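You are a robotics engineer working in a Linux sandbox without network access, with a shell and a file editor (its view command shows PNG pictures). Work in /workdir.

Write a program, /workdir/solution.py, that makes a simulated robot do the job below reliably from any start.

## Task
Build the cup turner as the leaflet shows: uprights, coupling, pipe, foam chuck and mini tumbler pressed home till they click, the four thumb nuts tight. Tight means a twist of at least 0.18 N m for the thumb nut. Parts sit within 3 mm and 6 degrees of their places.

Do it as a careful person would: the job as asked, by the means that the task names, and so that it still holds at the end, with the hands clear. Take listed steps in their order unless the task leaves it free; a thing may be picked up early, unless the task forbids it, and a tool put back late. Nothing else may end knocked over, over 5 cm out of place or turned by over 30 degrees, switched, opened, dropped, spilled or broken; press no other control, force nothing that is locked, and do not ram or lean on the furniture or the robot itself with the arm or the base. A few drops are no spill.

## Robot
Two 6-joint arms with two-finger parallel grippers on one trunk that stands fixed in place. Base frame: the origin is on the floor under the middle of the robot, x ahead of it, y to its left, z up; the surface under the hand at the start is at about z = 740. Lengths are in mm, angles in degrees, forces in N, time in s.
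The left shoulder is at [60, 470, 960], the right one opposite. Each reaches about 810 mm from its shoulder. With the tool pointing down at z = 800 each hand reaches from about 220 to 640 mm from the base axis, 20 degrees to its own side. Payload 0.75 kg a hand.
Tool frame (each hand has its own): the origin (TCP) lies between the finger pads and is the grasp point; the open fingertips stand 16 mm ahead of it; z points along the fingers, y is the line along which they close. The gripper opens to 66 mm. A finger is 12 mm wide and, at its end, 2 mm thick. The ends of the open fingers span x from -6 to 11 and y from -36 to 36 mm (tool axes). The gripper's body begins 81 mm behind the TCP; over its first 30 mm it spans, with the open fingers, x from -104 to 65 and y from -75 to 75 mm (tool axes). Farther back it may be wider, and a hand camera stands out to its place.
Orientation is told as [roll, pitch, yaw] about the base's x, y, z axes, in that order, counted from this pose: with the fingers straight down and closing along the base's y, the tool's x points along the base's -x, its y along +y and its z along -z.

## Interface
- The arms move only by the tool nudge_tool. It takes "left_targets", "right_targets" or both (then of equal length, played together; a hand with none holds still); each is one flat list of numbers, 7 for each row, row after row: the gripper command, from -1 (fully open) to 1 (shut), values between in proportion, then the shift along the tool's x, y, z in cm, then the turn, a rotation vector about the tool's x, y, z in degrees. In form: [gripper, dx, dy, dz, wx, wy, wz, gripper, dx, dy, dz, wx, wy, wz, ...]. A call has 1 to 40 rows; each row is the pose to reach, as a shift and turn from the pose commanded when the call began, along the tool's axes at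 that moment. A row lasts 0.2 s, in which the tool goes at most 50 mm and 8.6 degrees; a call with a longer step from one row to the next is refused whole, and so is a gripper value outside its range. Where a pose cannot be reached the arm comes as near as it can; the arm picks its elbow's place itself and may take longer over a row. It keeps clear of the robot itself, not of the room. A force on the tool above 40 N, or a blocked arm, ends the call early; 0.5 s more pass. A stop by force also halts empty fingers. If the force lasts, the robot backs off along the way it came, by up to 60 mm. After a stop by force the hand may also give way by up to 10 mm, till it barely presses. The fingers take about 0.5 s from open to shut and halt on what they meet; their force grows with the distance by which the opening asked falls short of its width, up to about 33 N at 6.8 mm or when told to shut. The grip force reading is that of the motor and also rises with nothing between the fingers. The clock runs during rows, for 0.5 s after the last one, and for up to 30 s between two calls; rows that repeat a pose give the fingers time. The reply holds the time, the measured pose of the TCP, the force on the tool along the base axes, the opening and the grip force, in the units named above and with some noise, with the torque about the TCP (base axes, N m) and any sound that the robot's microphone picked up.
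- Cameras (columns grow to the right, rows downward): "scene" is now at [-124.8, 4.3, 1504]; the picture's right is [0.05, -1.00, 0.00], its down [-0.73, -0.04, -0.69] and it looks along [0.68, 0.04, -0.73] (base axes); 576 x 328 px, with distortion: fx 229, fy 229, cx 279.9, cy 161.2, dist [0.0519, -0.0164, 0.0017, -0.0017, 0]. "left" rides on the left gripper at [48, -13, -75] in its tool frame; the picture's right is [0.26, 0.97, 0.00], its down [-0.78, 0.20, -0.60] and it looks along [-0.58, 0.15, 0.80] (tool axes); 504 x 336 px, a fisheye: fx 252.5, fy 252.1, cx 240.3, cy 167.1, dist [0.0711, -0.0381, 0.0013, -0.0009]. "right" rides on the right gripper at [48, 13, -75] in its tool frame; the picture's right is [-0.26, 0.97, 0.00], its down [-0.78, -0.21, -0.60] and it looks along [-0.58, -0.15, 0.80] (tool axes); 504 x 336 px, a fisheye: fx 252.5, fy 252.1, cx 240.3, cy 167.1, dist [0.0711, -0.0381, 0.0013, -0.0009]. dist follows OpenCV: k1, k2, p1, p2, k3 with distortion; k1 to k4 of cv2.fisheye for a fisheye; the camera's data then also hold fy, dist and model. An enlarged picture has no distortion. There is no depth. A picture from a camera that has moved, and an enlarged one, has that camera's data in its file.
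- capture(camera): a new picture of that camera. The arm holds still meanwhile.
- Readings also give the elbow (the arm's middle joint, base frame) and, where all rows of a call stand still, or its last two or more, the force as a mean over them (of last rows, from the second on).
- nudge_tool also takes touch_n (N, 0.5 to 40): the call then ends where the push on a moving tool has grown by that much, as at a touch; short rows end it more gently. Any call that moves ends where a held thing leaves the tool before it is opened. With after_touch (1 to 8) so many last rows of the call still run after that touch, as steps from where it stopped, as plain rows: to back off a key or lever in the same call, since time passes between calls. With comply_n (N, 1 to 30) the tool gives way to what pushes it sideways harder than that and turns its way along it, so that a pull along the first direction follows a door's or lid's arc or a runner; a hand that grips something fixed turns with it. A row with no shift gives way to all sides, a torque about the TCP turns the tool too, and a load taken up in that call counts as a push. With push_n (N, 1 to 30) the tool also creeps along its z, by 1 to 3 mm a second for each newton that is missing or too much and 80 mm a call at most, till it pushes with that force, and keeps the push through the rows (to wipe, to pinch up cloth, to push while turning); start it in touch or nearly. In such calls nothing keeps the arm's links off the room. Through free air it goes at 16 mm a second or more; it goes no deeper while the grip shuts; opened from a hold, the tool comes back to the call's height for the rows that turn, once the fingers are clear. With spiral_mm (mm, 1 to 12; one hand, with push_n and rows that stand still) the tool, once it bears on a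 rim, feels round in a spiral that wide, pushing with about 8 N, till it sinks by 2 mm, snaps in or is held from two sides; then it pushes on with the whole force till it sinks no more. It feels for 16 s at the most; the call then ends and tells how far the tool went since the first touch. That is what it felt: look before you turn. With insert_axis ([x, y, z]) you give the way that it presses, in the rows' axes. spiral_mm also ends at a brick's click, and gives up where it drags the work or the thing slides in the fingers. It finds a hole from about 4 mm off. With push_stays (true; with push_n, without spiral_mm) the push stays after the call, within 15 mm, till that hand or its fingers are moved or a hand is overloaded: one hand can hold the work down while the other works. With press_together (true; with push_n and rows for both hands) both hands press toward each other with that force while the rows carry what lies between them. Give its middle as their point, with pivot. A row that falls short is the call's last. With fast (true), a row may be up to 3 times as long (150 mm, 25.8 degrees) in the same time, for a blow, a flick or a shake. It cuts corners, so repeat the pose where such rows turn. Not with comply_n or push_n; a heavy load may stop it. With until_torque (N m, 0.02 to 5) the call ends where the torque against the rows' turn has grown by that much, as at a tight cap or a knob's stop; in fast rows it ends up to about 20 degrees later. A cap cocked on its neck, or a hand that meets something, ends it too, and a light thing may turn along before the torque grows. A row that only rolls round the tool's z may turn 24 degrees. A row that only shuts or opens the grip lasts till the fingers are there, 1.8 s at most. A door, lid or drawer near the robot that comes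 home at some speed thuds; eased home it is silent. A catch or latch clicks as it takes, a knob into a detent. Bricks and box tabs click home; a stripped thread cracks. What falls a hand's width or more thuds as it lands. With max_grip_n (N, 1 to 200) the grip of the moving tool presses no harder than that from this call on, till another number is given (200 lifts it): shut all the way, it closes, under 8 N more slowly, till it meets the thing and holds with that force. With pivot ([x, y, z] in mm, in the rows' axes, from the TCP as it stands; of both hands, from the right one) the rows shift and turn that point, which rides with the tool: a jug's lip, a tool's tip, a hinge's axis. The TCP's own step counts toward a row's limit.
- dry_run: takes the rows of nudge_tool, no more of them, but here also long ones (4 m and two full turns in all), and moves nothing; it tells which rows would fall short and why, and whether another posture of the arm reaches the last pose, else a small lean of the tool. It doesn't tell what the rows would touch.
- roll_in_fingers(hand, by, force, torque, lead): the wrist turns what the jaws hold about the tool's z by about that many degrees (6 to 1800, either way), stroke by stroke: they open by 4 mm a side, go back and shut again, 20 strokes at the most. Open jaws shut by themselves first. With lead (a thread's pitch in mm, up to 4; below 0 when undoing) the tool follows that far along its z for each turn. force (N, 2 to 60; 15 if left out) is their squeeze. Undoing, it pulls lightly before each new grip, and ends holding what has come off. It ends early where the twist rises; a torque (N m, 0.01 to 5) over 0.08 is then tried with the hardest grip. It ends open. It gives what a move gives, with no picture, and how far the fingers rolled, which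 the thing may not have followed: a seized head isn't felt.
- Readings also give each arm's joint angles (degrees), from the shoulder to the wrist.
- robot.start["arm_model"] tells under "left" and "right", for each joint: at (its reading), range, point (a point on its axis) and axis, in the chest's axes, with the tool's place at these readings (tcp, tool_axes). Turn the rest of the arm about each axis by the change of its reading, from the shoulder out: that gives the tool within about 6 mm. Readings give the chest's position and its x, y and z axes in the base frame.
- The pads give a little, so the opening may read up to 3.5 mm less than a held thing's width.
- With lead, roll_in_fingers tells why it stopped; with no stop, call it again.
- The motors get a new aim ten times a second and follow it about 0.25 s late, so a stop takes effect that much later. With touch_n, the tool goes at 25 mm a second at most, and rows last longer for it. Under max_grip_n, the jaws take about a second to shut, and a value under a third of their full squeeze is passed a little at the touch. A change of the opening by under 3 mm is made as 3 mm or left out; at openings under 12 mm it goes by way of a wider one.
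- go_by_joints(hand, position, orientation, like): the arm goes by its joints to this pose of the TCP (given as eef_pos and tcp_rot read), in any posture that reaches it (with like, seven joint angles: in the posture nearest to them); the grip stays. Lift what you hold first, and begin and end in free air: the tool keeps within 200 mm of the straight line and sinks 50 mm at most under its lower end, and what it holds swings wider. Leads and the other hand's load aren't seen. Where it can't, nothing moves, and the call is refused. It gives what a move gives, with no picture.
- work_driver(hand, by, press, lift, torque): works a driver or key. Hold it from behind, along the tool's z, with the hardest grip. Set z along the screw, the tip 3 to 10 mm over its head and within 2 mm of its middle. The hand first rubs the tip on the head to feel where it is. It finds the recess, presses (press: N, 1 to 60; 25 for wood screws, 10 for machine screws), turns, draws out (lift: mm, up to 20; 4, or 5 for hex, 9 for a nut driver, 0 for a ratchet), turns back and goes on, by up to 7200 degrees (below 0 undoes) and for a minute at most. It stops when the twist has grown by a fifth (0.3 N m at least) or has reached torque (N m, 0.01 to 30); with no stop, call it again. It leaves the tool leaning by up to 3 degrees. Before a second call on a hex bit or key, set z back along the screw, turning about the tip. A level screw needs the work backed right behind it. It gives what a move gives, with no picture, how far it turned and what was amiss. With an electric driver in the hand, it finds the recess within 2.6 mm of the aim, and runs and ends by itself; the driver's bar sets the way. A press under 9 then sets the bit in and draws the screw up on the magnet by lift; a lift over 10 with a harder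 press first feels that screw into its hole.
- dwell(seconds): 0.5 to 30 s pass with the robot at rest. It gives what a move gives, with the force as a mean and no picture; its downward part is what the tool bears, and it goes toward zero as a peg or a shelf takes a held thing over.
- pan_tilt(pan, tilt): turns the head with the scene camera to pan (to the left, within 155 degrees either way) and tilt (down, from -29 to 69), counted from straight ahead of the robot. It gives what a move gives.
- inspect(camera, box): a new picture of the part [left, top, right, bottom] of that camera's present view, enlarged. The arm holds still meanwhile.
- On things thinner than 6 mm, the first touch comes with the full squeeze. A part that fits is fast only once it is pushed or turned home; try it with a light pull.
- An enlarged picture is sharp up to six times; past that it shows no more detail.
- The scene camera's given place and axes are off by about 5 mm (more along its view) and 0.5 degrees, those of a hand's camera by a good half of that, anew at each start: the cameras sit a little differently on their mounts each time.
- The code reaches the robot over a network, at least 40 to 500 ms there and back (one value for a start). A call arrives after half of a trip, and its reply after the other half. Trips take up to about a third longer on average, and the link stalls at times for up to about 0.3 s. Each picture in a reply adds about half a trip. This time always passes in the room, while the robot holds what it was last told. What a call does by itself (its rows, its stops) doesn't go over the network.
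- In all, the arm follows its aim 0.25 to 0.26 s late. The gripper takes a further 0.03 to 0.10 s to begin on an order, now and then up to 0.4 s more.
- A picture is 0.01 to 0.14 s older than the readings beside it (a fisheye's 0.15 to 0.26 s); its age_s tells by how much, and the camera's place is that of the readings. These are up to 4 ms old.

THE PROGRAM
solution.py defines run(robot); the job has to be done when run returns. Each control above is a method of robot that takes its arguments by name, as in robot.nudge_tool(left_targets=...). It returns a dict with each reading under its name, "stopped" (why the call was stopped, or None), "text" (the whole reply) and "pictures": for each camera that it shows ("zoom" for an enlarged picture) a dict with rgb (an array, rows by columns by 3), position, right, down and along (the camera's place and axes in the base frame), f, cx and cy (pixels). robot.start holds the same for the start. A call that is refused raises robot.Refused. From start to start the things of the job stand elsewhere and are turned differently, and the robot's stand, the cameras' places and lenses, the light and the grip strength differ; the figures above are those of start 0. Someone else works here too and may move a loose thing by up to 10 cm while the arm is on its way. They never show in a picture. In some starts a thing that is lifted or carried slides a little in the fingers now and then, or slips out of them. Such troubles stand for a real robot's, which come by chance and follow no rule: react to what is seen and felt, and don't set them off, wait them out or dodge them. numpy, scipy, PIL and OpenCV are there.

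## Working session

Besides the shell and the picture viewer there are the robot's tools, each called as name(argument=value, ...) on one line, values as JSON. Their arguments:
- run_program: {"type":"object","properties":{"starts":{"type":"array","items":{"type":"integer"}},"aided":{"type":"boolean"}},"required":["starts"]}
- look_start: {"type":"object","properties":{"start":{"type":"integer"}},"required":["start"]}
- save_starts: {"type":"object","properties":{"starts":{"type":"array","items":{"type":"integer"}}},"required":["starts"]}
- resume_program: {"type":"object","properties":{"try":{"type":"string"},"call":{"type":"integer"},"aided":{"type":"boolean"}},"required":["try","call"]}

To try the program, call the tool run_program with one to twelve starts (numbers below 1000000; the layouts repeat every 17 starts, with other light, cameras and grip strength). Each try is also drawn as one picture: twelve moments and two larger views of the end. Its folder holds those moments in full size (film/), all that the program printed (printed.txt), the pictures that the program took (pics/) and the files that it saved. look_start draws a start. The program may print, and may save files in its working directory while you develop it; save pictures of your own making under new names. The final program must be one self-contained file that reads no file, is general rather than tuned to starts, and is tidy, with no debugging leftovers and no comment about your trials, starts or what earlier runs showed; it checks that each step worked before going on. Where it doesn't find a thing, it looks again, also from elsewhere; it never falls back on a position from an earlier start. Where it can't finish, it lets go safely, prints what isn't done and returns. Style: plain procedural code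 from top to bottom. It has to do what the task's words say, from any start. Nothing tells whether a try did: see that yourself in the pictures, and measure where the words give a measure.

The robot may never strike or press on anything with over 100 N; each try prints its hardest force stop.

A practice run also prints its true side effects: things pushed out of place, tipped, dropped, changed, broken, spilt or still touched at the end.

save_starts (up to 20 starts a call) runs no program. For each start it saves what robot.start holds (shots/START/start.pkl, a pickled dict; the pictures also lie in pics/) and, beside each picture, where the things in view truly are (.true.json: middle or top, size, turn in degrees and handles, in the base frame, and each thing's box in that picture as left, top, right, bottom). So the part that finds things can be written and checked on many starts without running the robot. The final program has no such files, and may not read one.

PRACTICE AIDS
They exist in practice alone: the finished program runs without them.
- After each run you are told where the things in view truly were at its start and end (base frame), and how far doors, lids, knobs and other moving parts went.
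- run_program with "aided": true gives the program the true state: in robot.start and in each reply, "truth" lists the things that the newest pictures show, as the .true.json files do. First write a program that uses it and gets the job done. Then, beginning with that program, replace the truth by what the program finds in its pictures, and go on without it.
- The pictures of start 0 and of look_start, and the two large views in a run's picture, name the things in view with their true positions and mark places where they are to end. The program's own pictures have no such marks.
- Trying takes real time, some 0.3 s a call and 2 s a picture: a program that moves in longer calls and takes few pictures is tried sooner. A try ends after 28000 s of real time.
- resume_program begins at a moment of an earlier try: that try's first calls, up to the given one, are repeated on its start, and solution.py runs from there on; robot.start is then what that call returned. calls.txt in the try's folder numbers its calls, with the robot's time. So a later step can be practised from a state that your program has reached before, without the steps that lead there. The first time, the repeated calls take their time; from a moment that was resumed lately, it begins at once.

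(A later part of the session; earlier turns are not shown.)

```bash
cd /workdir; cat src/f_paths.py src/g_look.py
```

```text
# ---------------------------------------------------------------- keeping clear

def gripper_balls():
    """Balls that fill the gripper: x, y, z, radius, and how far y follows the opening."""
    balls = []
    for back, s, k in itertools.product((1.3, 4, 8, 13, 19, 26, 34, 44, 56, 70), SIDES, (-1, 0, 1)):
        radius = 1.2 + 0.16 * back
        balls.append((FINGER_X + k * (3.7 + 0.2 * back), s * (0.1 + 0.1 * back + radius), FINGER_TIP - back, radius, s / 2))
    balls += [(x, y, -86, 16, 0) for x in (-9, 15) for y in np.linspace(-63, 63, 7)]
    balls += [(x, y, z, 18, 0) for x in (-97, -72, -47) for y in (-11, 11) for z in (-101, -123)]
    balls += [(50, y, -80, 18, 0) for y in (-13, 13)] + [(-8, 0, -115, 38, 0), (0, 0, -160, 40, 0), (0, 0, -200, 42, 0)]
    return np.array(balls)


GRIPPER = gripper_balls()
FINGER_BALLS = GRIPPER[:, 4] != 0


def spread_points(points, count):
    """Some of the points, as far apart as can be."""
    chosen, gaps = [], norm(points - points.mean(0)) + 1e3
    for _ in range(count):
        chosen.append(points[gaps.argmax()])
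        gaps = np.minimum(gaps, norm(points - chosen[-1]))
    return np.array(chosen)


SKINS = {kind: spread_points(np.r_[model["points"], model["hull"]], 70) for kind, model in MODELS.items()}


def gripper_points(opening):
    return GRIPPER[:, :3] + np.outer(GRIPPER[:, 4], Y) * opening


def arm_balls(hand, q, opening, held=None):
    """Centres and radii of balls for the gripper, the forearm and what is held, for rows of joint angles."""
    T, elbow, wrist = arm_poses(hand, q)
    load = apply(held["in hand"], SKINS[held["kind"]]) if held else np.zeros((0, 3))
    forearm = wrist[:, None] + np.linspace(0.15, 1, 7)[:, None] * (elbow - wrist)[:, None]
    return (np.concatenate([apply(T, gripper_points(opening)), forearm, apply(T, load)], 1),
            np.r_[GRIPPER[:, 3], np.full(7, 40), np.zeros(len(load))])


def standing_things(*but):
    """The things whose places are known and that no hand holds."""
    left_out = [*but, *(arm["held"] for arm in arms.values())]
    return [thing for thing in world["things"] if thing["pose"] is not None and not any(thing is other for other in left_out)]


def middle_of(thing):
    return apply(thing["pose"], MODELS[thing["kind"]]["middle"])


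def gaps(centres, radii, things, horizon=25, room=True):
    """How far each ball is from the things and, with room, from the table and the wall, up to a horizon."""
    radii = np.broadcast_to(radii, centres.shape[:-1])
    gap = np.minimum(np.minimum(centres[..., 2] - world["table"], world["wall"] - centres[..., 1]) - radii + 1e3 * (not room), horizon)
    for thing in things:
        model = MODELS[thing["kind"]]
        local = apply(inverse(thing["pose"]), centres)
        near = (np.abs(local - model["middle"]) - (model["high"] - model["middle"])).max(-1) < radii + horizon
        if near.any():
            gap[near] = np.minimum(gap[near], distance(model, local[near]) - radii[near])
    return gap


def other(hand):
    return HANDS[hand == "left"]


def arm_gaps(hand, q, opening, things, held=None, horizon=25, beside=None):
    """The gaps of an arm's balls, for rows of joint angles. beside is the other arm's posture, if not its present one."""
    centres, radii = arm_balls(hand, q, opening, held)
    posture, load = joints(other(hand)) if beside is None else beside, arms[other(hand)]["held"]
    if load:
        things = things + [dict(load, pose=arm_poses(other(hand), posture)[0] @ load["in hand"])]
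    gap = gaps(centres, radii, things, horizon)
    (others,), their_radii = arm_balls(other(hand), posture[None], arms[other(hand)]["opening"])
    for centre, radius in zip(others[their_radii > 6], their_radii[their_radii > 6]):
        if norm(centres[:, 0] - centre).min() < 620:
            gap = np.minimum(gap, norm(centres - centre) - radii - radius)
    return gap


def raised(hand, q, height):
    """Joint angles like q, with the tool at some height at least, and drawn in as far as that needs."""
    T, _, wrist = arm_poses(hand, q)
    lift = max(height - T[2, 3], 0) * Z
    arm = wrist + lift - SHOULDERS[hand]
    surplus = max(norm(arm[:2]) - np.sqrt(max(595 ** 2 - arm[2] ** 2, 0)), 0)
    return np.clip(joints_for(hand, shift(lift - surplus * unit(arm * [1, 1, 0])) @ T), JOINT_LOW, JOINT_HIGH)


def through(corners):
    legs = [np.linspace(a, b, int(np.abs((b - a) * [1, 1, 1, 0.4, 0.4, 0.25]).max() / 1.2) + 2)[1:] for a, b in itertools.pairwise(corners)]
    return np.vstack([corners[0], *legs])


def travel(hand, target, margin=18):
    """Goes to a pose by the shortest of some routes that keeps clear of everything."""
    arm, here, there = arms[hand], joints(hand), joints_for(hand, target)
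    routes = [[here, there]]
    for height in np.arange(min(tool_pose(hand)[2, 3], target[2, 3]) + 35, 1130, 45):
        up, down = raised(hand, here, height), raised(hand, there, height)
        routes += [[here, up, there], [here, down, there], [here, up, down, there]]
    paths = sorted((through(route) for route in routes), key=lambda path: len(paced(hand, path, 230)))
    best = (-np.inf, None)
    for path in paths:
        gap = arm_gaps(hand, path, arm["opening"], standing_things(), arm["held"], margin + 5)
        covered = np.r_[0, np.cumsum(norm(np.diff(arm_poses(hand, path)[0][:, :3, 3], axis=0)))][:, None]
        wanted = np.minimum(gap[0].min() + 0.2 * covered, gap[-1].min() + 0.2 * (covered[-1] - covered))
        best = max(best, ((gap - np.minimum(wanted, margin)).min(), path), key=lambda entry: entry[0])
        if best[0] > -0.5:
            break
    if best[0] < -0.6 * margin:
        raise Setback("no clear way was found")
    follow(hand, best[1], 230)


def park(hand):
    """Draws a hand back to where it hides nothing."""
    target = pose(DOWN, [220, 0.85 * SHOULDERS[hand][1], 1100])
    if norm(tool_pose(hand)[:3, 3] - target[:3, 3]) > 40:
        travel(hand, target)


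def leaning_tools(leans=(0, 15, 30, 45), rolls=range(0, 360, 30)):
    """Orientations of a tool that points down or leans to any side."""
    tilts = [spin([np.cos(a), np.sin(a), 0], lean) for lean in leans for a in np.radians(range(0, 360, 45) if lean else [0])]
    return pose(np.array([tilt @ spin(Z, roll) @ DOWN for tilt in tilts for roll in rolls]))


def viewpoints(hand, point, away, margin=35):
    """Clear tool poses, and their joint angles, from which the hand's camera sees a point above its fingers."""
    eye = arms[hand]["mount"]
    T = shift(point) @ leaning_tools() @ shift(-apply(eye, away * unit(np.array([0, -0.22, 1]))))
    q = joints_for(hand, T)
    keep = joint_room(q) > 4
    T, q = T[keep], q[keep]
    keep = arm_gaps(hand, q, arms[hand]["opening"], standing_things(), arms[hand]["held"], margin + 1).min(1, initial=99) > margin
    return T[keep], q[keep]


# ---------------------------------------------------------------- finding things

# Colours against the table's: log red / green, log blue / green and log brightness, as middle and spread.
WOOD, PLAIN = ((0.28, -0.23, -0.2), (0.13, 0.13, 0.5)), (0.11, 0.06)
COLOURS = {
    "leaflet": ((*PLAIN, 0.3), (0.06, 0.06, 0.15)), "base": ((0.2, -0.14, 0.1), (0.08, 0.11, 0.3)),
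    "left tray": ((0.09, 0.1, -0.55), (0.05, 0.05, 0.22)), "right tray": ((0.09, 0.1, -0.55), (0.05, 0.05, 0.22)),
    "motor upright": WOOD, "pipe upright": WOOD, "motor clamp": WOOD, "pipe clamp": WOOD,
    "cord peg": ((0.33, 0.03, -0.75), (0.14, 0.09, 0.35)), "drip pan": ((-0.26, 0.55, -0.4), (0.17, 0.2, 0.5)),
    "motor": ((0.09, 0.01, -0.4), (0.05, 0.06, 0.45)), "washer": ((*PLAIN, 0.1), (0.05, 0.05, 0.3)),
    "thumb nut": ((0.85, 0.08, -0.4), (0.33, 0.16, 0.5)), "coupling": ((0.33, -0.35, -0.55), (0.13, 0.22, 0.4)),
    "pipe": ((*PLAIN, 0.2), (0.05, 0.05, 0.25)), "foam chuck": ((-0.22, -0.68, -0.3), (0.17, 0.25, 0.5)),
    "tumbler": ((0.5, 0.31, -0.1), (0.26, 0.16, 0.45)), "table": ((0, 0, -0.1), (0.05, 0.06, 0.4)),
}


def shades(rgb):
    level = np.log(rgb + 8)
    return np.stack([level[..., 0] - level[..., 1], level[..., 2] - level[..., 1], level.mean(-1)], -1)


def likeness(view, kind):
    """How much each pixel has the colour of a kind of thing."""
    middle, spread = COLOURS[kind]
    return np.exp(-0.5 * norm((shades(view["rgb"]) - world["table shade"][view["name"]] - middle) / spread) ** 3 / 1.7).astype(np.float32)


def snap(camera, points):
    """A view of the part of a camera's picture that holds the points."""
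    lens = world["lenses"][camera]
    eye = world["scene"] if camera == "scene" else tool_pose(camera) @ arms[camera]["mount"]
    local = apply(inverse(eye), points)
    angle = np.radians(np.minimum(angle_between(local, Z), 60))[:, None]
    pixels = unit(local[:, :2]) * lens["f"] * (np.tan(angle) if camera == "scene" else angle * (1 + 0.05 * angle ** 2))
    size = np.array(lens["rgb"].shape[1::-1])
    low, high = (np.clip(corner + [lens["cx"], lens["cy"]], 0, size) for corner in (pixels.min(0), pixels.max(0)))
    shape = size / size[1] if camera == "scene" else np.ones(2)
    half = shape * np.clip(((high - low) / shape).max() / 2 + 3, size[1] / 11, size[1] / 2)
    centre = np.clip((low + high) / 2, half, size - half)
    reply = world["robot"].inspect(camera=camera, box=[int(v) for v in np.r_[centre - half, centre + half]])
    return dict(prepare(reply["pictures"]["zoom"], eye), name=camera)


def around(point, radius):
    return point + radius * np.r_[np.eye(3), -np.eye(3)]


def outline_of(model, T, slack):
    return np.vstack([around(point, slack) for point in apply(T, model["corners"])])


def aimed_at(view, *targets):
    """The view with what may stand between the camera and its targets: the grippers and the other things."""
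    covers = []
    for hand in HANDS:
        if hand == view["name"] or in_view(view, PALM, tool_pose(hand)) or in_view(view, FINGERS[0], tool_pose(hand)):
            covers += [(fingers(arms[hand]["opening"]), tool_pose(hand), 0.8)] + [(PALM, tool_pose(hand), 3)] * (hand != view["name"])
    for thing in world["things"]:
        if thing["pose"] is not None and not any(thing is target for target in targets) and in_view(view, MODELS[thing["kind"]], thing["pose"]):
            covers.append((MODELS[thing["kind"]], thing["pose"], -0.9))
    return dict(view, covers=covers)


def in_view(view, model, T):
    pixels = project(view, apply(T, model["corners"]))
    return np.all(pixels.max(0) > 0) and np.all(pixels.min(0) < view["size"])


def shade_around(view, thing):
    """The table's shades in a ring round a thing."""
    ring = apply(thing["pose"], np.c_[arc((0, 0), 1, 0, 357, 120) * (MODELS[thing["kind"]]["high"][:2] * 1.2 + 30), np.zeros(120)])
    for model, place, _ in aimed_at(view)["covers"]:
        ring = ring[~hidden_by(model, place, ring, view["camera"][:3, 3], 2)]
    pixels = project(view, ring)
    column, row = pixels[in_picture(view, pixels)].astype(int).T
    return shades(view["rgb"][row, column])


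def silhouette(view, model, T):
    mask = np.zeros(view["size"][::-1], np.uint8)
    pixels = np.clip(project(view, apply(T, model["hull"])), -3000, 3000)
    return cv2.fillConvexPoly(mask, cv2.convexHull(np.round(pixels).astype(np.int32)), 1)


def fit_near(views, model, T, doubt):
    """The best fit of a model that is within its doubt of pose T."""
    reach, middle, starts = 2.5 * np.sqrt(np.linalg.eigvalsh(doubt[:3, :3])[-1]), apply(T, model["middle"]), [T]
    for view in views:
        steps = np.random.default_rng(0).multivariate_normal(np.zeros(6), doubt, 12)
        sight = middle - view["camera"][:3, 3]
        steps[:, :3] = np.outer(steps[:, :3] @ unit(sight), unit(sight))
        change = (np.radians(norm(steps[:, 3:])) + norm(steps[:, :3]) / norm(sight)).mean() * model["radius"] * view["f"] / norm(sight)
        tries = [T, *moved(T, middle, np.stack([steps, -steps])[:, :int(change / 1.5)].reshape(-1, 6))] if change > 3 else [T]
        hits = [hit for guess in tries for hit in best_shifts(view, model, guess, reach, blur=2.5)]
        starts += [start for _, start in sorted(hits, key=lambda hit: -hit[0])[:4 // len(views)]]
    best = max((refine(views, model, T, doubt, start) for start in starts), key=merit)
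    return max(best, refine(views, model, T, doubt, best["pose"], (6, 5, 4, 3, 2, 1.3, 1, 1)), key=merit)


def merit(fit):
    return fit["score"] - 0.004 * fit["surprise"]


def mounted():
    return [thing for thing in world["things"] if "on base" in thing]


def model_of(thing):
    """A thing's model; that of the base takes in all that is on it."""
    if thing["kind"] != "base":
        return MODELS[thing["kind"]]
    return group([(MODELS["base"], np.eye(4))] + [(MODELS[part["kind"]], part["on base"]) for part in mounted()])


def put(thing, T):
    """Notes where a thing is, or with None that this is not known."""
    thing["pose"] = T
    for part in mounted() if thing["kind"] == "base" else []:
        part["pose"] = None if T is None else T @ part["on base"]


def rest_orientations(kind, step, rests):
    """The ways a kind of thing can lie, at headings some degrees apart."""
    found = []
    for up in rests:
        turns = SYMMETRY.get(kind, 1) if up[:2] == (0, 0) else 1
        headings = np.arange(-30, 31, step) if kind == "leaflet" else np.arange(0, 360 / turns, step) if turns < ROUND else [0]
        found += [turn(Z, a) @ aligning(np.array(up, float), Z) for a in headings]
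    return found


def let_down(kind, T, way):
    """Pose T, slid along a way till the thing lies on the table, a tray or the base."""
    supports = [thing for thing in standing_things() if thing["kind"] in ("base", *TRAYS) and kind not in ("base", "leaflet", *TRAYS)]
    skin = apply(T, SKINS[kind])
    offsets = np.outer(world["table"] + np.arange(30, -0.1, -0.5) - apply(T, MODELS[kind]["hull"])[:, 2].min(), way / way[2])
    touching = gaps(skin + offsets[:, None], 0, supports, 2).min(1) < 0.1
    return shift(offsets[touching.argmax() if touching.any() else -1]) @ T


def search(view, thing, spot, reach, tint):
    """The best fit of a thing lying in any way near a spot. tint tells which pixels may belong to it."""
    kind, model, view = thing["kind"], model_of(thing), aimed_at(view, thing)
    per_mm = view["f"] / apply(inverse(view["camera"]), spot)[2]
    tinted = dict(view, edges=view["edges"] * cv2.dilate(tint, np.ones((7, 7)))[..., None], blurred={}, covers=())
    step, blur = np.clip(600 / model["radius"], 5, 15), max(2, round(0.035 * model["radius"] * per_mm))
    hits = []
    for R in rest_orientations(kind, step, RESTS[kind]):
        T = let_down(kind, shift(spot) @ R @ shift(-MODELS[kind]["middle"]), unit(spot - view["camera"][:3, 3]))
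        hits += best_shifts(tinted, model, T, reach, 1, blur)
    fits = []
    for _, T in sorted(hits, key=lambda hit: -hit[0])[:12]:
        T = let_down(kind, T, unit(apply(T, MODELS[kind]["middle"]) - view["camera"][:3, 3]))
        tilt = np.clip(400 / model["radius"] - 2, 0.3, 12)
        fit = refine([view], model, T, doubt_of((8, 8, 3), (tilt, tilt, step)), None, (7, 5, 4, 3, 2, 1.5, 1, 1))
        inside = tint[silhouette(view, model, fit["pose"]) > 0]
        fits.append(dict(fit, score=fit["score"] * min(1, 0.5 + 1.5 * inside.sum() / (inside.size + 1))))
    return max(fits, key=merit, default=dict(score=0, surprise=0))


def unexplained(view, thing):
    """Which pixels have a thing's colour and belong to nothing else."""
    tint = likeness(view, thing["kind"])
    for known in standing_things(thing):
        if known["kind"] not in TRAYS:
            mask = cv2.dilate(silhouette(view, MODELS[known["kind"]], known["pose"]), np.ones((3, 3)))
            tint[mask > 0] *= 0.5 if known["kind"] == "base" and thing["kind"] not in TRAYS else 0
    return tint


def table_views():
    return [snap("scene", np.array([(x, y + s * 270, world["table"]) for x in (world["front"] + 20, world["front"] + 560) for s in SIDES])) for y in (440, 0, -440)]


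def colour_spots(views, thing):
    """Places on the table where a thing's colour gathers, the likeliest first."""
    model, cell = MODELS[thing["kind"]], 3.0
    grid = np.stack(np.meshgrid(np.arange(world["front"], 1150 if thing["kind"] == "leaflet" else world["front"] + 520, cell), np.arange(-750, world["wall"], cell),
                                [world["table"] + (model["middle"][2] if len(RESTS[thing["kind"]]) == 1 else 15)], indexing="ij"), -1)[:, :, 0]
    tint = np.zeros(grid.shape[:2], np.float32)
    for view in views:
        pixels = project(view, grid)
        tint = np.maximum(tint, sample(unexplained(view, thing), pixels) * in_picture(view, pixels))
    width = 0.4 * model["radius"] / cell
    tint = cv2.GaussianBlur(tint, (0, 0), width) - 0.7 * cv2.GaussianBlur(tint, (0, 0), 3 * width)
    peaks = (tint >= cv2.dilate(tint, np.ones((2 * int(width) + 7,) * 2))) & (tint > 0.25 * tint.max())
    return grid[peaks][np.argsort(-tint[peaks])]


def find(thing, views):
    """Looks over the whole table for a thing, with the scene camera."""
    put(thing, None)
    radius, best = MODELS[thing["kind"]]["radius"], dict(score=0, surprise=0)
    for spot in colour_spots(views, thing)[:6]:
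        view = snap("scene", around(spot, radius + 30))
        best = max(best, search(view, thing, spot, 0.4 * radius + 15, unexplained(view, thing)), key=merit)
        if best["score"] > 0.55:
            break
    if best["score"] < 0.33:
        raise Setback(f"the {thing['kind']} was not found")
    put(thing, best["pose"])
    thing.update(doubt=best["doubt"] + doubt_of((3, 3, 2), 1), sure=False)
```

```bash
cd /workdir; cat src/h_survey.py src/i_grips.py
```

```text
# ---------------------------------------------------------------- survey and calibration

def new_thing(kind, place=None):
    world["things"].append(dict(kind=kind, pose=place, doubt=doubt_of(8, 3), sure=True))
    return world["things"][-1]


def the(kind):
    return next(thing for thing in world["things"] if thing["kind"] == kind)


def wake(robot):
    """Takes over the robot's data and draws both hands back."""
    pictures = robot.start["pictures"]
    world.update(robot=robot, lenses=pictures, table=740.0, front=200.0, wall=700.0, things=[], clicks=0)
    for hand in HANDS:
        arms[hand] = dict(offsets=np.zeros(6), friction=np.array([0.14, 0.24, 0.42, 0.15, 0.2, 0.2]), grip=-1.0, held=None,
                          mount=inverse(read_pose(robot.start, hand)) @ camera_pose(pictures[hand]))
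    take_readings(robot.start)
    for hand in HANDS:
        forget_aim(hand)
    for hand in HANDS:
        park(hand)
    take_readings(robot.pan_tilt(pan=0, tilt=50))
    world["scene"] = camera_pose(robot.capture(camera="scene")["pictures"]["scene"])


def survey_table():
    """Finds the table's colour and edges, the leaflet, the base and the trays."""
    views = table_views()
    shade = shades(views[1]["rgb"]).reshape(-1, 3)
    world["table shade"] = dict(scene=np.median(shade[shade[:, 0] < np.percentile(shade[:, 0], 35)], 0))
    grid = np.stack(np.meshgrid(np.arange(150, 600, 2.0), np.arange(-200, 200, 4.0), [world["table"]], indexing="ij"), -1)[:, :, 0]
    pixels = project(views[1], grid)
    bare = (sample(likeness(views[1], "table"), pixels) * in_picture(views[1], pixels)).mean(1)
    world["front"] = grid[np.argmax(cv2.blur(bare, (1, 9)) > 0.5 * bare.max()), 0, 0]
    find(new_thing("base"), views)
    find(new_thing("leaflet"), [snap("scene", around(np.array([800, 100, world["table"] + 100]), 450))])
    trays = [new_thing(kind) for kind in TRAYS]
    for tray, view in zip(trays, views[::2]):
        find(tray, [view])
        if heading(tray["pose"]) > 0:
            tray["pose"] = tray["pose"] @ turn(Z, 180)
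    world["wall"] = middle_of(trays[0])[1] + 340


LANDMARKS = ("base", *TRAYS)
SPREADS = np.r_[([0.8] * 3 + [2.5] * 3 + [2.5] * 3 + [0.3] * 3) * 2, [6] * 3, [0.5] * 3, [20, 20, 5] * 3, 1]


def adopt(x, given):
    """Takes x as the errors in what was given: joint readings, cameras' places, landmarks' places and the table's height."""
    for k, hand in enumerate(HANDS):
        arms[hand].update(offsets=x[12 * k:12 * k + 6], mount=given[hand] @ from_vector(x[12 * k + 6:12 * k + 12]))
    world.update(scene=given["scene"] @ from_vector(x[24:30]), table=given["table"] + x[-1])
    for kind, step in zip(LANDMARKS, x[30:39].reshape(3, 3)):
        the(kind)["pose"] = shift(*(given[kind][:2, 3] + step[:2]), world["table"]) @ turn(Z, heading(given[kind]) + step[2])


def expected_pose(sighting):
    """Where the calibration puts what was sighted, in the frame of its view."""
    camera = sighting["view"]["name"]
    tool = None if camera == "scene" else arm_poses(camera, sighting["read"] + arms[camera]["offsets"])[0]
    eye = world["scene"] if camera == "scene" else tool @ arms[camera]["mount"]
    return sighting["view"]["camera"] @ inverse(eye) @ (tool if sighting["kind"] == "fingers" else the(sighting["kind"])["pose"])


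def measure(sighting, doubt):
    expected = expected_pose(sighting)
    fit = fit_near([sighting["view"]], sighting["model"], expected, doubt)
    floor = doubt_of(0.1, 0.1) if sighting["kind"] == "fingers" else doubt_of(0.4, 0.12 if sighting["kind"] == "base" else 0.3)
    evidence = np.linalg.inv(fit["doubt"] + floor) * np.clip((fit["score"] - 0.3) / 0.4, 0.001, 1) ** 3
    sighting.update(pose=fit["pose"], score=fit["score"], weight=np.linalg.cholesky(evidence).T)


def adjust(x, given, sightings):
    """The errors that explain the sightings best; sightings that disagree with the rest count less."""
    def misfits(x):
        adopt(x, given)
        return np.array([s["weight"] @ step_between(s["pose"], expected_pose(s), s["model"]["middle"]) for s in sightings])

    miss = misfits(x)
    rates = np.stack([misfits(x + 0.01 * nudge) - miss for nudge in np.diag(SPREADS)], -1).reshape(-1, len(x)) / 0.01
    for tolerance in (300, 100, 30, 15, 8, 5, 4, 4):
        weight = np.repeat(1 / (1 + (norm(miss) / tolerance) ** 2), 6)
        x = x - SPREADS * np.linalg.solve(rates.T @ (rates * weight[:, None]) + np.eye(len(x)), rates.T @ (weight * miss.ravel()) + x / SPREADS)
        miss = misfits(x)
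    return x


def calibrate():
    """Looks at the fingers, the base and the trays from postures that differ as much as possible, and solves for the errors."""
    given = dict(scene=world["scene"], table=world["table"], **{hand: arms[hand]["mount"] for hand in HANDS},
                 **{kind: the(kind)["pose"] for kind in LANDMARKS})
    x, sightings = np.zeros(len(SPREADS)), []
    for kind in LANDMARKS:
        view = snap("scene", outline_of(MODELS[kind], the(kind)["pose"], 10))
        sightings.append(dict(view=view, kind=kind, model=MODELS[kind]))
        measure(sightings[-1], doubt_of(8, 2))
    for hand in HANDS:
        postures, bare = [joints(hand)], []
        for kind, away in (("base", 330), ("base", 280), ("base", 330), ("base", 280), (hand + " tray", 380)):
            T, q = viewpoints(hand, middle_of(the(kind)), away, 70)
            novelty = norm((q[:, None] - postures) * [1, 1, 1, 1, 1, 0.3]).min(1) - 0.12 * np.abs(q - joints(hand)).max(1)
            travel(hand, T[np.argmax(novelty - 1e3 * (T[:, 2, 3] < world["table"] + 190))], 60)
            postures.append(joints(hand))
            view = snap(hand, around(apply(tool_pose(hand) @ arms[hand]["mount"], 100 * Z), 80))
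            sightings += [dict(view=view, read=arms[hand]["read"], kind="fingers", model=fingers(arms[hand]["opening"])),
                          dict(view=aimed_at(view, the(kind)), read=arms[hand]["read"], kind=kind, model=MODELS[kind])]
            measure(sightings[-2], doubt_of(4, 0.4))
            measure(sightings[-1], doubt_of(18, 3.5) if len(postures) < 4 else doubt_of(9, 1.5))
            x = adjust(x, given, sightings)
            bare.append(shade_around(view, the(kind)))
        world["table shade"][hand] = np.median(np.vstack(bare), 0)
        park(hand)
    for sighting in sightings:
        if sighting["kind"] != "fingers":
            measure(sighting, doubt_of(4, 1))
    adjust(x, given, sightings)
    for kind in LANDMARKS:
        the(kind)["doubt"] = doubt_of((1, 1, 0.3), (0.1, 0.1, 0.3))


def survey_parts():
    """Checks each part's place on its tray, and looks over the table for those that are not there."""
    missing = []
    for tray, stock in TRAYS.items():
        parts = [new_thing(kind, the(tray)["pose"] @ place) for kind, place in stock]
        view = snap("scene", np.vstack([apply(part["pose"], MODELS[part["kind"]]["corners"]) for part in parts + [the(tray)]]))
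        for part in parts:
            model = MODELS[part["kind"]]
            fit = fit_near([aimed_at(view, part)], model, part["pose"], doubt_of((2, 2, 0.5), (0.5, 0.5, 2)))
            tint = likeness(view, part["kind"])[silhouette(view, model, fit["pose"]) > 0].mean()
            part.update(pose=fit["pose"], doubt=fit["doubt"] + doubt_of((2, 2, 0.3), (0.5, 0.5, 1)))
            if fit["score"] + 0.3 * min(tint, 0.5) < 0.42 or part["kind"] == "thumb nut":
                missing.append(part)
    for part in missing:
        part["pose"] = None
    views = table_views()
    for part in missing:
        find(part, views)


# ---------------------------------------------------------------- choosing grips

STANDOFF = 45.0
LEEWAY = 0.6 + 0.25 * GRIPPER[:, 3]


def grips_at(point, closing, width, depth, best, spread=180, firm=True, cost=0.0, pad=FINGER_X):
    """Grips that close along an axis at a point, with the fingertips some depth past it. They come from the best
    direction or up to spread degrees beside it; only firm ones will do for fitting the part."""
    grips = []
    for angle, side in itertools.product(range(-min(spread, 165), spread + 1, 15), SIDES):
        ahead = spin(closing, angle) @ best
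        R = np.c_[np.cross(side * closing, ahead), side * closing, ahead]
        grips.append(dict(tool=pose(R, point - R @ [pad, 0, FINGER_TIP - depth]), width=width, firm=firm, cost=cost + abs(angle) / 60))
    return grips


def clamp_grips(half, height, beside):
    return (grips_at((0, 0, height - 5), X, 2 * half, 3, -Z, 60)
            + grips_at((0, beside, height / 2), X, 2 * half, 4, -Z, firm=False)
            + [grip for y in (beside, 42) for grip in grips_at((0, y, height / 2), Z, height, 4, -Y, 135, False)])


def upright_grips(half):
    return (grips_at((0, 0, 57), X, 2 * half, 3, -Z, 45) + grips_at((0, 28, 39), X, 2 * half, 4, -Y, firm=False)
            + grips_at((0, STUD_Y, AXIS_HEIGHT + 16), Y, 6, 5, -Z, 90, False, 1))


def rod_grips(radius, places, depth, spread=45, **options):
    """Grips across a round part. Those from which the hand's camera faces its open end are better."""
    return [dict(grip, cost=grip["cost"] + 0.3 * k + 3 * (grip["tool"][2, 0] < 0))
            for k, z in enumerate(places) for grip in grips_at((0, 0, z), Y, 2 * radius, depth, X, spread, **options)]


GRIPS = {
    "base": [grip for x, s, (beside, deep) in itertools.product((PIPE_X, MOTOR_X), SIDES, ((0, 11), (-4, 7), (4, 7)))
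             for grip in grips_at((x + beside, s * 47.7, BASE_TOP - deep), Y, 34.6, 0, -Z, 45, cost=abs(x) / 60 + abs(beside) / 2)]
            + grips_at((-150.7, 0, BASE_TOP - 10), X, 18.6, 2, -Z, 45, cost=3),
    "cord peg": grips_at((0, 0, 60), Y, 8, 8, -Z, 90) + grips_at((0, 0, 50), Y, 8, 2.5, X, 15, False, 1),
    "drip pan": grips_at((0, 0, 11), Y, 56, 2, -Z, 45) + grips_at((0, 0, 8), Y, 56, 2, Z, 45, False)
                + grips_at((42, 0, 9), Y, 56, 2, -X, 90, False),
    "motor upright": upright_grips(16),
    "pipe upright": upright_grips(10),
    "motor": grips_at((-14, 0, 11), Z, 22, 5, X, 45) + rod_grips(25, [11], 6, 180, firm=False),
    "motor clamp": clamp_grips(16, 36, 34),
    "pipe clamp": clamp_grips(10, 22, 24),
    "washer": grips_at((0, 0, 1.5), Y, 16.4, 3.5, -Z, 15) + grips_at((0, 0, 1.5), Y, 16.4, 0.3, -Z, 0, cost=2),
    "thumb nut": grips_at((0, 0, 12), Y, 27, 5, -Z, 0, pad=0) + grips_at((0, 0, 12), Y, 27, 3, -Z, firm=False)
                 + grips_at((0, 0, 12), X, 31, 3, -Z, firm=False, cost=1),
    "coupling": rod_grips(9, [12], 5) + rod_grips(7.5, [28], 3.5) + rod_grips(9, [12], 3, 180, firm=False),
    "pipe": rod_grips(13.3, [10], 6) + rod_grips(10.7, [122, 140, 100, 45], 6, firm=False),
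    "foam chuck": rod_grips(22, [22], 7) + rod_grips(22, [20], 5, 180, firm=False),
    "tumbler": rod_grips(26, [55, 40], 7) + rod_grips(26, [62, 18], 5, 180, firm=False),
}


def symmetries(kind):
    count = SYMMETRY.get(kind, 1)
    turns = turn(Z, np.arange(count) * 360 / count)
    return np.r_[turns, turns @ turn(X, 180, MODELS[kind]["middle"])] if kind in ("cord peg", "washer") else turns


def open_width(grip):
    return min(grip["width"] + 14, 66)


def fits_part(kind, grip):
    """Whether the open gripper can come to a grip without meeting the part itself."""
    centres = apply(grip["tool"] @ shift(np.outer([0, 10, 20, 35], -Z)), gripper_points(open_width(grip)))
    return (distance(MODELS[kind], centres) - GRIPPER[:, 3] > 0.5 * LEEWAY).all()


GRIPS = {kind: [grip for grip in grips if fits_part(kind, grip)] for kind, grips in GRIPS.items()}


def tool_costs(hand, tools, openings, way_out, things, divide=None):
    """How awkward it is for a hand to come to each tool pose and leave by a way, or the reverse; infinite where it can't.
    Where two hands meet, each keeps to its side of y = divide."""
    costs = np.zeros(len(tools)) if divide is not None else (angle_between(tools[:, :3, 2], -Z) / 40) ** 2
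    room, leeway = np.full(len(tools), 20.0), np.full(len(tools), 4.0)
    checks = [(0, 0), (STANDOFF, 0), (0, 1), (10, 0), (25, 0), (0, 0.01), (0, 0.25), (0, 0.6)]
    k = np.arange(len(tools))
    for back, out in checks:
        if len(k):
            room[k] = np.minimum(room[k], joint_room(joints_for(hand, shift(out * way_out) @ tools[k] @ shift(0, 0, -back))))
            k = k[room[k] > 0]
    for back, out in checks:
        points = GRIPPER[:, :3] + GRIPPER[:, 4:] * Y * (openings[k, None, None] - 10 * bool(out))
        centres = apply(shift(out * way_out) @ tools[k] @ shift(0, 0, -back), points)
        gap = gaps(centres, GRIPPER[:, 3], things, 20)
        if divide is not None:
            gap = np.minimum(gap, np.sign(SHOULDERS[hand][1]) * (centres[..., 1] - divide) - GRIPPER[:, 3])
        leeway[k] = np.minimum(leeway[k], (gap / LEEWAY).min(1, initial=4))
        k = k[leeway[k] > 0.9]
    costs[k] += 4 / leeway[k] - 1 + 12 / (room[k] + 3)
    return np.where(np.isin(np.arange(len(tools)), k), costs, np.inf)


def grip_costs(hand, thing, grips, place):
    """For each grip, the least cost of it with the thing at a place, and the tool's pose for that."""
    tools = place["pose"] @ symmetries(thing["kind"]) @ np.array([grip["tool"] for grip in grips])[:, None]
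    openings = np.repeat([open_width(grip) - place.get("snug", 0) for grip in grips], tools.shape[1])
    flat = tools.reshape(-1, 4, 4)
    costs = tool_costs(hand, flat, openings, place["way out"], standing_things(thing), place.get("divide"))
    costs = (costs + np.abs(joints_for(hand, flat) - joints(hand)).max(1) / 300).reshape(tools.shape[:2])
    return costs.min(1) + [grip["cost"] / 2 for grip in grips], tools[np.arange(len(grips)), costs.argmin(1)]


def free_spots(thing):
    """Level places on the table or the base with room for a thing: for both hands, for each, and some more of each sort."""
    base, size = the("base"), np.sort(MODELS[thing["kind"]]["high"] - MODELS[thing["kind"]]["low"])[-1] / 2
    grid = np.array(list(itertools.product(np.arange(world["front"] + size + 20, 700, 12), np.arange(-500, 600, 12), [world["table"]])))
    if size < 20:
        grid = np.r_[grid, apply(base["pose"], list(itertools.product(range(-100, 150, 8), (-52, 52), [BASE_TOP])))]
    things = standing_things(thing)
    ring = np.c_[arc((0, 0), size + 2, 0, 330, 12), np.full(12, 6.0)]
    grid = grid[gaps(grid[:, None] + np.r_[ring, ring * [0.5, 0.5, 1]], 0, things, 10).min(1) > 3]
    heights = np.array([30, 60, 100, 140.0])
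    room = gaps(grid[:, None] + heights[:, None] * Z, 0.5 * heights + 5, things, 20).min(1)
    reaches = np.array([norm((grid - SHOULDERS[hand])[:, :2]) for hand in HANDS]).T
    spots = []
    for limits in ((540, 660), (430, 2000), (2000, 430), (560, 560), (680, 540)) * 3 * bool(len(grid)):
        crowding = np.sum([norm(grid - spot) < 30 for spot in spots], 0)
        spots.append(grid[np.argmin(np.maximum(reaches - limits, 0).max(1) - 2 * room + 1e3 * crowding + 0.02 * reaches.sum(1))])
    return spots


def stopovers(thing):
    """Places where a thing can change grips, in lots of rising effort: in the air between the hands, or set down."""
    kind, model = thing["kind"], MODELS[thing["kind"]]
    if kind in ("cord peg", "pipe"):
        yield [dict(pose=shift(world["front"] + inward, 0, world["table"] + 200) @ turn(X, a) @ shift(0, 0, -share * model["high"][2]),
                    divide=0, cost=3 - inward / 30, **{"way out": 10 * Z}) for inward in (90, 40, -10) for a in (90, -90) for share in (0.5, 0.36)]
    spots = free_spots(thing)
    for rests, some in ((RESTS[kind][:1], spots[:5]), (RESTS[kind][1:], spots[:3]), (RESTS[kind][:1], spots[5:])):
        lot = []
        for spot, R in itertools.product(some, rest_orientations(kind, 30, rests)):
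            low = apply(R, model["hull"] - model["middle"])[:, 2].min()
            lot.append(dict(pose=shift(spot - low * Z) @ R @ shift(-model["middle"]), cost=1, **{"way out": 25 * Z}))
        yield lot


def plan(thing, seat):
    """The next leg of the best way to bring a thing to its seat: a hand, its grip, and the place and tool pose
    at which that hand takes the thing or, if it holds it already, to which it brings it."""
    holder = next((hand for hand in HANDS if arms[hand]["held"] is thing), None)
    grips = GRIPS[thing["kind"]] + ([dict(thing["grip"], tool=inverse(thing["in hand"]))] if holder else [])
    unfit = np.where([grip["firm"] for grip in grips], 0, np.inf)
    here = thing.get("stopover") or dict(pose=thing["pose"], **{"way out": 25 * Z})
    places, costs, tools = [], [], []
    for lot in itertools.chain([[here, seat]], stopovers(thing)):
        for place in lot:
            options = [grip_costs(hand, thing, grips, place) for hand in HANDS]
            places.append(place), costs.append([option[0] for option in options]), tools.append([option[1] for option in options])
        reach = np.array(costs)
        bring = np.full(reach.shape, np.inf)
        bring[1] = reach[1] + unfit + np.where([hand in seat["hands"] for hand in HANDS], 0, np.inf)[:, None]
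        for _ in range(4):
            take = (reach + bring.min(0))[..., :len(GRIPS[thing["kind"]])]
            for k, place in enumerate(places[2:], 2):
                onward = take[k].min(1)
                bring[k] = reach[k] + 6 + place["cost"] + (onward[::-1, None] if "divide" in place else onward.min())
        if holder and "divide" not in here:
            h = HANDS.index(holder)
            k = bring[:, h, -1].argmin()
            if np.isfinite(bring[k, h, -1]):
                return holder, grips[-1], places[k], tools[k][h][-1]
        else:
            take[0, [hand == holder for hand in HANDS]] = np.inf
            h, g = np.unravel_index(take[0].argmin(), take[0].shape)
            if np.isfinite(take[0, h, g]):
                return HANDS[h], grips[g], here, tools[0][h][g]
    raise Setback(f"no grip on the {thing['kind']} leads to its place")
```

```bash
cd /workdir; cat src/j_handle.py src/k_base.py
```

```text
# ---------------------------------------------------------------- handling things

class Lost(Setback):
    """A thing is not where it was thought to be."""

    def __init__(self, message, thing):
        super().__init__(message)
        self.thing = thing


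def level(T):
    return shift(*T[:2, 3], world["table"]) @ turn(Z, heading(T))


def fit_base(view, doubt=2.0):
    """The pose of the base, with all that is on it, as a view shows it."""
    base = the("base")
    for spread in (doubt, 4 * doubt):
        fit = fit_near([aimed_at(view, base, *mounted())], model_of(base), level(base["pose"]), doubt_of((spread, spread, 1.5), (0.4, 0.4, spread / 2.5)))
        if fit["score"] > 0.42:
            return fit["pose"]
    raise Lost("the base is not where it was", base)


def look_at(hand, thing):
    """Tells from the hand's camera how a loose thing lies."""
    model, middle = MODELS[thing["kind"]], middle_of(thing)
    if thing["kind"] == "base":
        put(thing, fit_base(snap(hand, around(apply(tool_pose(hand), (STANDOFF + 25) * Z), 100)), 3))
        return
    view = snap(hand, outline_of(model, thing["pose"], 12))
    fit = fit_near([aimed_at(view, thing)], model, thing["pose"], thing["doubt"] + doubt_of((2.5, 2.5, 1.0), 1))
    if "stopover" not in thing and (fit["score"] < 0.45 or not thing["sure"]):
        fit = max(fit, search(view, thing, middle, 15, unexplained(view, thing)), key=merit)
    if fit["score"] < 0.33:
        raise Lost(f"the {thing['kind']} is not where it was", thing)
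    thing.update(pose=fit["pose"], doubt=fit["doubt"], sure=True)


def fit_held(hand, views):
    """Tells how the held thing sits in the fingers. It is taken to have slid only if that explains the views much better."""
    thing, tool = arms[hand]["held"], tool_pose(hand)
    pinch = np.cross(middle_of(thing) - apply(tool, [FINGER_X, 0, FINGER_TIP - 4]), tool[:3, 1])
    swing = np.r_[-np.radians(pinch), tool[:3, 1]]
    best = dict(score=0.2)
    for slip, gain in ((1, 0), (4, 0.1)):
        if best["score"] < 0.6:
            doubt = doubt_of((1.2 * slip, 0.3, 1.2 * slip), (0.8, 0.3, 0.8), tool) + np.outer(swing, swing) * (2 * slip) ** 2
            fit = fit_near([aimed_at(view, thing) for view in views], MODELS[thing["kind"]], thing["pose"], doubt)
            best = fit if fit["score"] > best["score"] + gain else best
    if "pose" in best:
        thing.update({"pose": best["pose"], "in hand": inverse(tool) @ best["pose"]})


def check_hold(hand):
    thing = arms[hand]["held"]
    if arms[hand]["opening"] < min(thing["grip"]["width"] / 2, thing["grip"]["width"] - 4):
        arms[hand]["held"] = None
        raise Lost(f"the {thing['kind']} slipped out", thing)


def let_go(hand):
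    """Opens the fingers a little and draws them back."""
    width, arms[hand]["held"] = arms[hand]["opening"], None
    set_opening(hand, min(width + 11, 66))
    glide(hand, tool_pose(hand) @ shift(0, 0, -STANDOFF), 80)


def take(hand, thing, grip, tool):
    """Looks at a thing from just before a grip and takes it. Where it lies other than thought, it is only looked at."""
    G = inverse(thing["pose"]) @ tool
    arms[hand]["grip"] = 1 - open_width(grip) / 33
    travel(hand, tool @ shift(0, 0, -STANDOFF))
    look_at(hand, thing)
    tools = thing["pose"] @ symmetries(thing["kind"]) @ G
    steps = np.array([step_between(tool, T, np.zeros(3)) for T in tools])
    best = np.argmin(norm(steps))
    if norm(steps[best, :3]) > 12 or norm(steps[best, 3:]) > 14:
        return
    tool = tools[best]
    settle(hand, tool @ shift(0, 0, -18), TIP, tool[:3, 2], 1.5, 3)
    glide(hand, tool, 50)
    settle(hand, tool, TIP, tool[:3, 2], 1.0, 1.0)
    miss = to_vector(inverse(tool_pose(hand)) @ tool)
    set_opening(hand, 0)
    if not -8 < arms[hand]["opening"] - grip["width"] < 4 or arms[hand]["opening"] < grip["width"] / 2:
        set_opening(hand, open_width(grip))
        glide(hand, tool @ shift(0, 0, -STANDOFF))
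        thing["sure"] = False
        raise Setback(f"the fingers missed the {thing['kind']}")
    thing.update({"grip": grip, "in hand": from_vector(miss * [1, 0, 1, 0, 1, 0]) @ inverse(tool) @ thing["pose"]})
    arms[hand]["held"] = thing
    if thing.pop("stopover", None):
        let_go(other(hand))
    elif thing["kind"] != "base":
        glide(hand, shift(25 * Z) @ tool_pose(hand), 50)
        check_hold(hand)


def set_down(hand, place, tool):
    """Brings the held thing to a stopover: holds it out for the other hand, or stands it on the ground."""
    thing = arms[hand]["held"]
    goal = tool @ thing["in hand"]
    travel(hand, shift(place["way out"]) @ tool)
    check_hold(hand)
    fit_held(hand, [snap(hand, outline_of(MODELS[thing["kind"]], thing["pose"], 6))])
    if "divide" in place:
        thing.update(stopover=dict(place, pose=thing["pose"]), doubt=doubt_of(2, 1))
        return
    tool = goal @ inverse(thing["in hand"])
    settle(hand, shift(4 * Z) @ tool, apply(thing["in hand"], MODELS[thing["kind"]]["middle"]), Z, 1.5, 1.2)
    glide(hand, shift(-Z) @ tool, 20, False)
    let_go(hand)
    thing.update(doubt=doubt_of((1.5, 1.5, 0.5), 3))


def bring(thing, seat):
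    """Gets a thing into a hand with a grip that fits its seat; gives the hand and its pose at the seat."""
    for _ in range(14):
        hand, grip, place, tool = plan(thing, seat)
        if "stopover" not in thing:
            make_room(hand)
        if place is seat:
            return hand, tool
        if arms[hand]["held"] is thing:
            set_down(hand, place, tool)
        else:
            take(hand, thing, grip, tool)
    raise Setback(f"the {thing['kind']} could not be brought to its place")


def make_room(hand):
    if not arms[other(hand)]["held"]:
        park(other(hand))


# ---------------------------------------------------------------- sliding the base to where both hands reach it

BASE_RIM = np.array([(x, y, 5.0) for x in np.linspace(-160, 160, 23) for y in np.linspace(-65, 65, 9) if abs(x) == 160 or abs(y) == 65])


def on_table(x, y, angle):
    x, y, angle = np.broadcast_arrays(x, y, angle)
    return pose(spin(Z, angle), np.stack([x, y, np.full(x.shape, world["table"])], -1))


def crowding(places):
    """How much the base would be in the way of other things at each of some places; parts matter less than the rest."""
    things = standing_things(the("base"), *mounted())
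    fixed = [thing for thing in things if thing["kind"] in ("leaflet", *TRAYS)]
    rim = apply(places, BASE_RIM)
    return sum(weight * (12 - gaps(rim, 0, some, 12, False).min(-1)) for weight, some in ((4, fixed), (1, things)))


def station():
    """The best place for the base: across the robot, its motor end on the left."""
    x, y = np.array(list(itertools.product(world["front"] + np.arange(66, 200, 8), np.arange(-200, 300, 6)))).T
    places = on_table(x, y, -90)

    def beyond(hand, point, reach):
        return np.maximum(norm((apply(places, point) - SHOULDERS[hand])[:, :2]) - reach, 0)

    stud = (PIPE_X, STUD_Y, 0)
    costs = (3 * np.minimum(beyond("left", stud, 520), beyond("right", stud, 520)) + beyond("left", (PEG_X, PEG_Y, 0), 500)
             + beyond("right", (PAN_X, 0, 0), 500) + 3 * crowding(places))
    return places[costs.argmin()]


def base_route(goal):
    """Places that lead the base to its goal: it slides, turns where there is room, and slides again."""
    start = the("base")["pose"]
    angle = wrapped(heading(goal) - heading(start))
    ends = np.array([[*start[:2, 3], heading(start)], [*goal[:2, 3], heading(start)]])
    routes = []
    for by in (angle, angle - 360 * np.sign(angle)):
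        last = ends[1] + [0, 0, by]
        routes.append([ends[0], last])
        for x, y in itertools.product(goal[0, 3] + np.arange(0, 151, 50), goal[1, 3] + np.arange(-90, 91, 30)):
            routes.append([ends[0], [x, y, ends[0, 2]], [x, y, last[2]], last])
    paths = [np.vstack([np.linspace(a, b, int(norm(np.subtract(b, a) * [1, 1, 2]) / 12) + 2) for a, b in itertools.pairwise(route)]) for route in routes]
    costs = [len(path) + crowding(on_table(*path.T)).sum() for path in paths]
    return on_table(*paths[np.argmin(costs)].T)


def base_grips():
    """Grips on the walls of the base's mortises and on the uprights that stand in it."""
    return GRIPS["base"] + [dict(grip, tool=part["on base"] @ grip["tool"]) for part in mounted() if "upright" in part["kind"]
                            for grip in GRIPS[part["kind"]] if grip["firm"]]


def reachable_count(hand, tools):
    """How many of the tool poses, from the first on, an arm can pass through in one go."""
    q = joints_for(hand, tools)
    fine = (joint_room(q) > 2) & np.r_[True, np.abs(np.diff(q, axis=0)).max(1) < 25]
    fine &= arm_gaps(hand, q, 40, standing_things(the("base"), *mounted()), None, 6).min(1) > 3
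    return np.argmin(np.r_[fine, False])


def move_base():
    base = the("base")
    for _ in range(8):
        goal = station()
        miss = step_between(base["pose"], goal, np.zeros(3))
        if norm(miss[:2]) < 12 and abs(miss[5]) < 6:
            return
        route, grips, options = base_route(goal), base_grips(), []
        tools = np.array([grip["tool"] for grip in grips])
        for hand in HANDS:
            costs = tool_costs(hand, base["pose"] @ tools, np.array([open_width(grip) for grip in grips]), np.zeros(3), standing_things(base))
            options += [(cost + grip["cost"] - 30 * reachable_count(hand, route @ grip["tool"]) / len(route), hand, grip)
                        for cost, grip in zip(costs, grips) if np.isfinite(cost)]
        if not options:
            raise Setback("no hand reaches the base")
        _, hand, grip = min(options, key=lambda option: option[0])
        make_room(hand)
        take(hand, base, grip, base["pose"] @ grip["tool"])
        if arms[hand]["held"]:
            tools = shift(1.0 * Z) @ route @ inverse(base["in hand"])
            follow(hand, np.vstack([joints(hand), joints_for(hand, tools[1:reachable_count(hand, tools)])]), 110, False)
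            relax(hand)
            let_go(hand)
            look_at(hand, base)
    raise Setback("the base could not be brought within reach")
```

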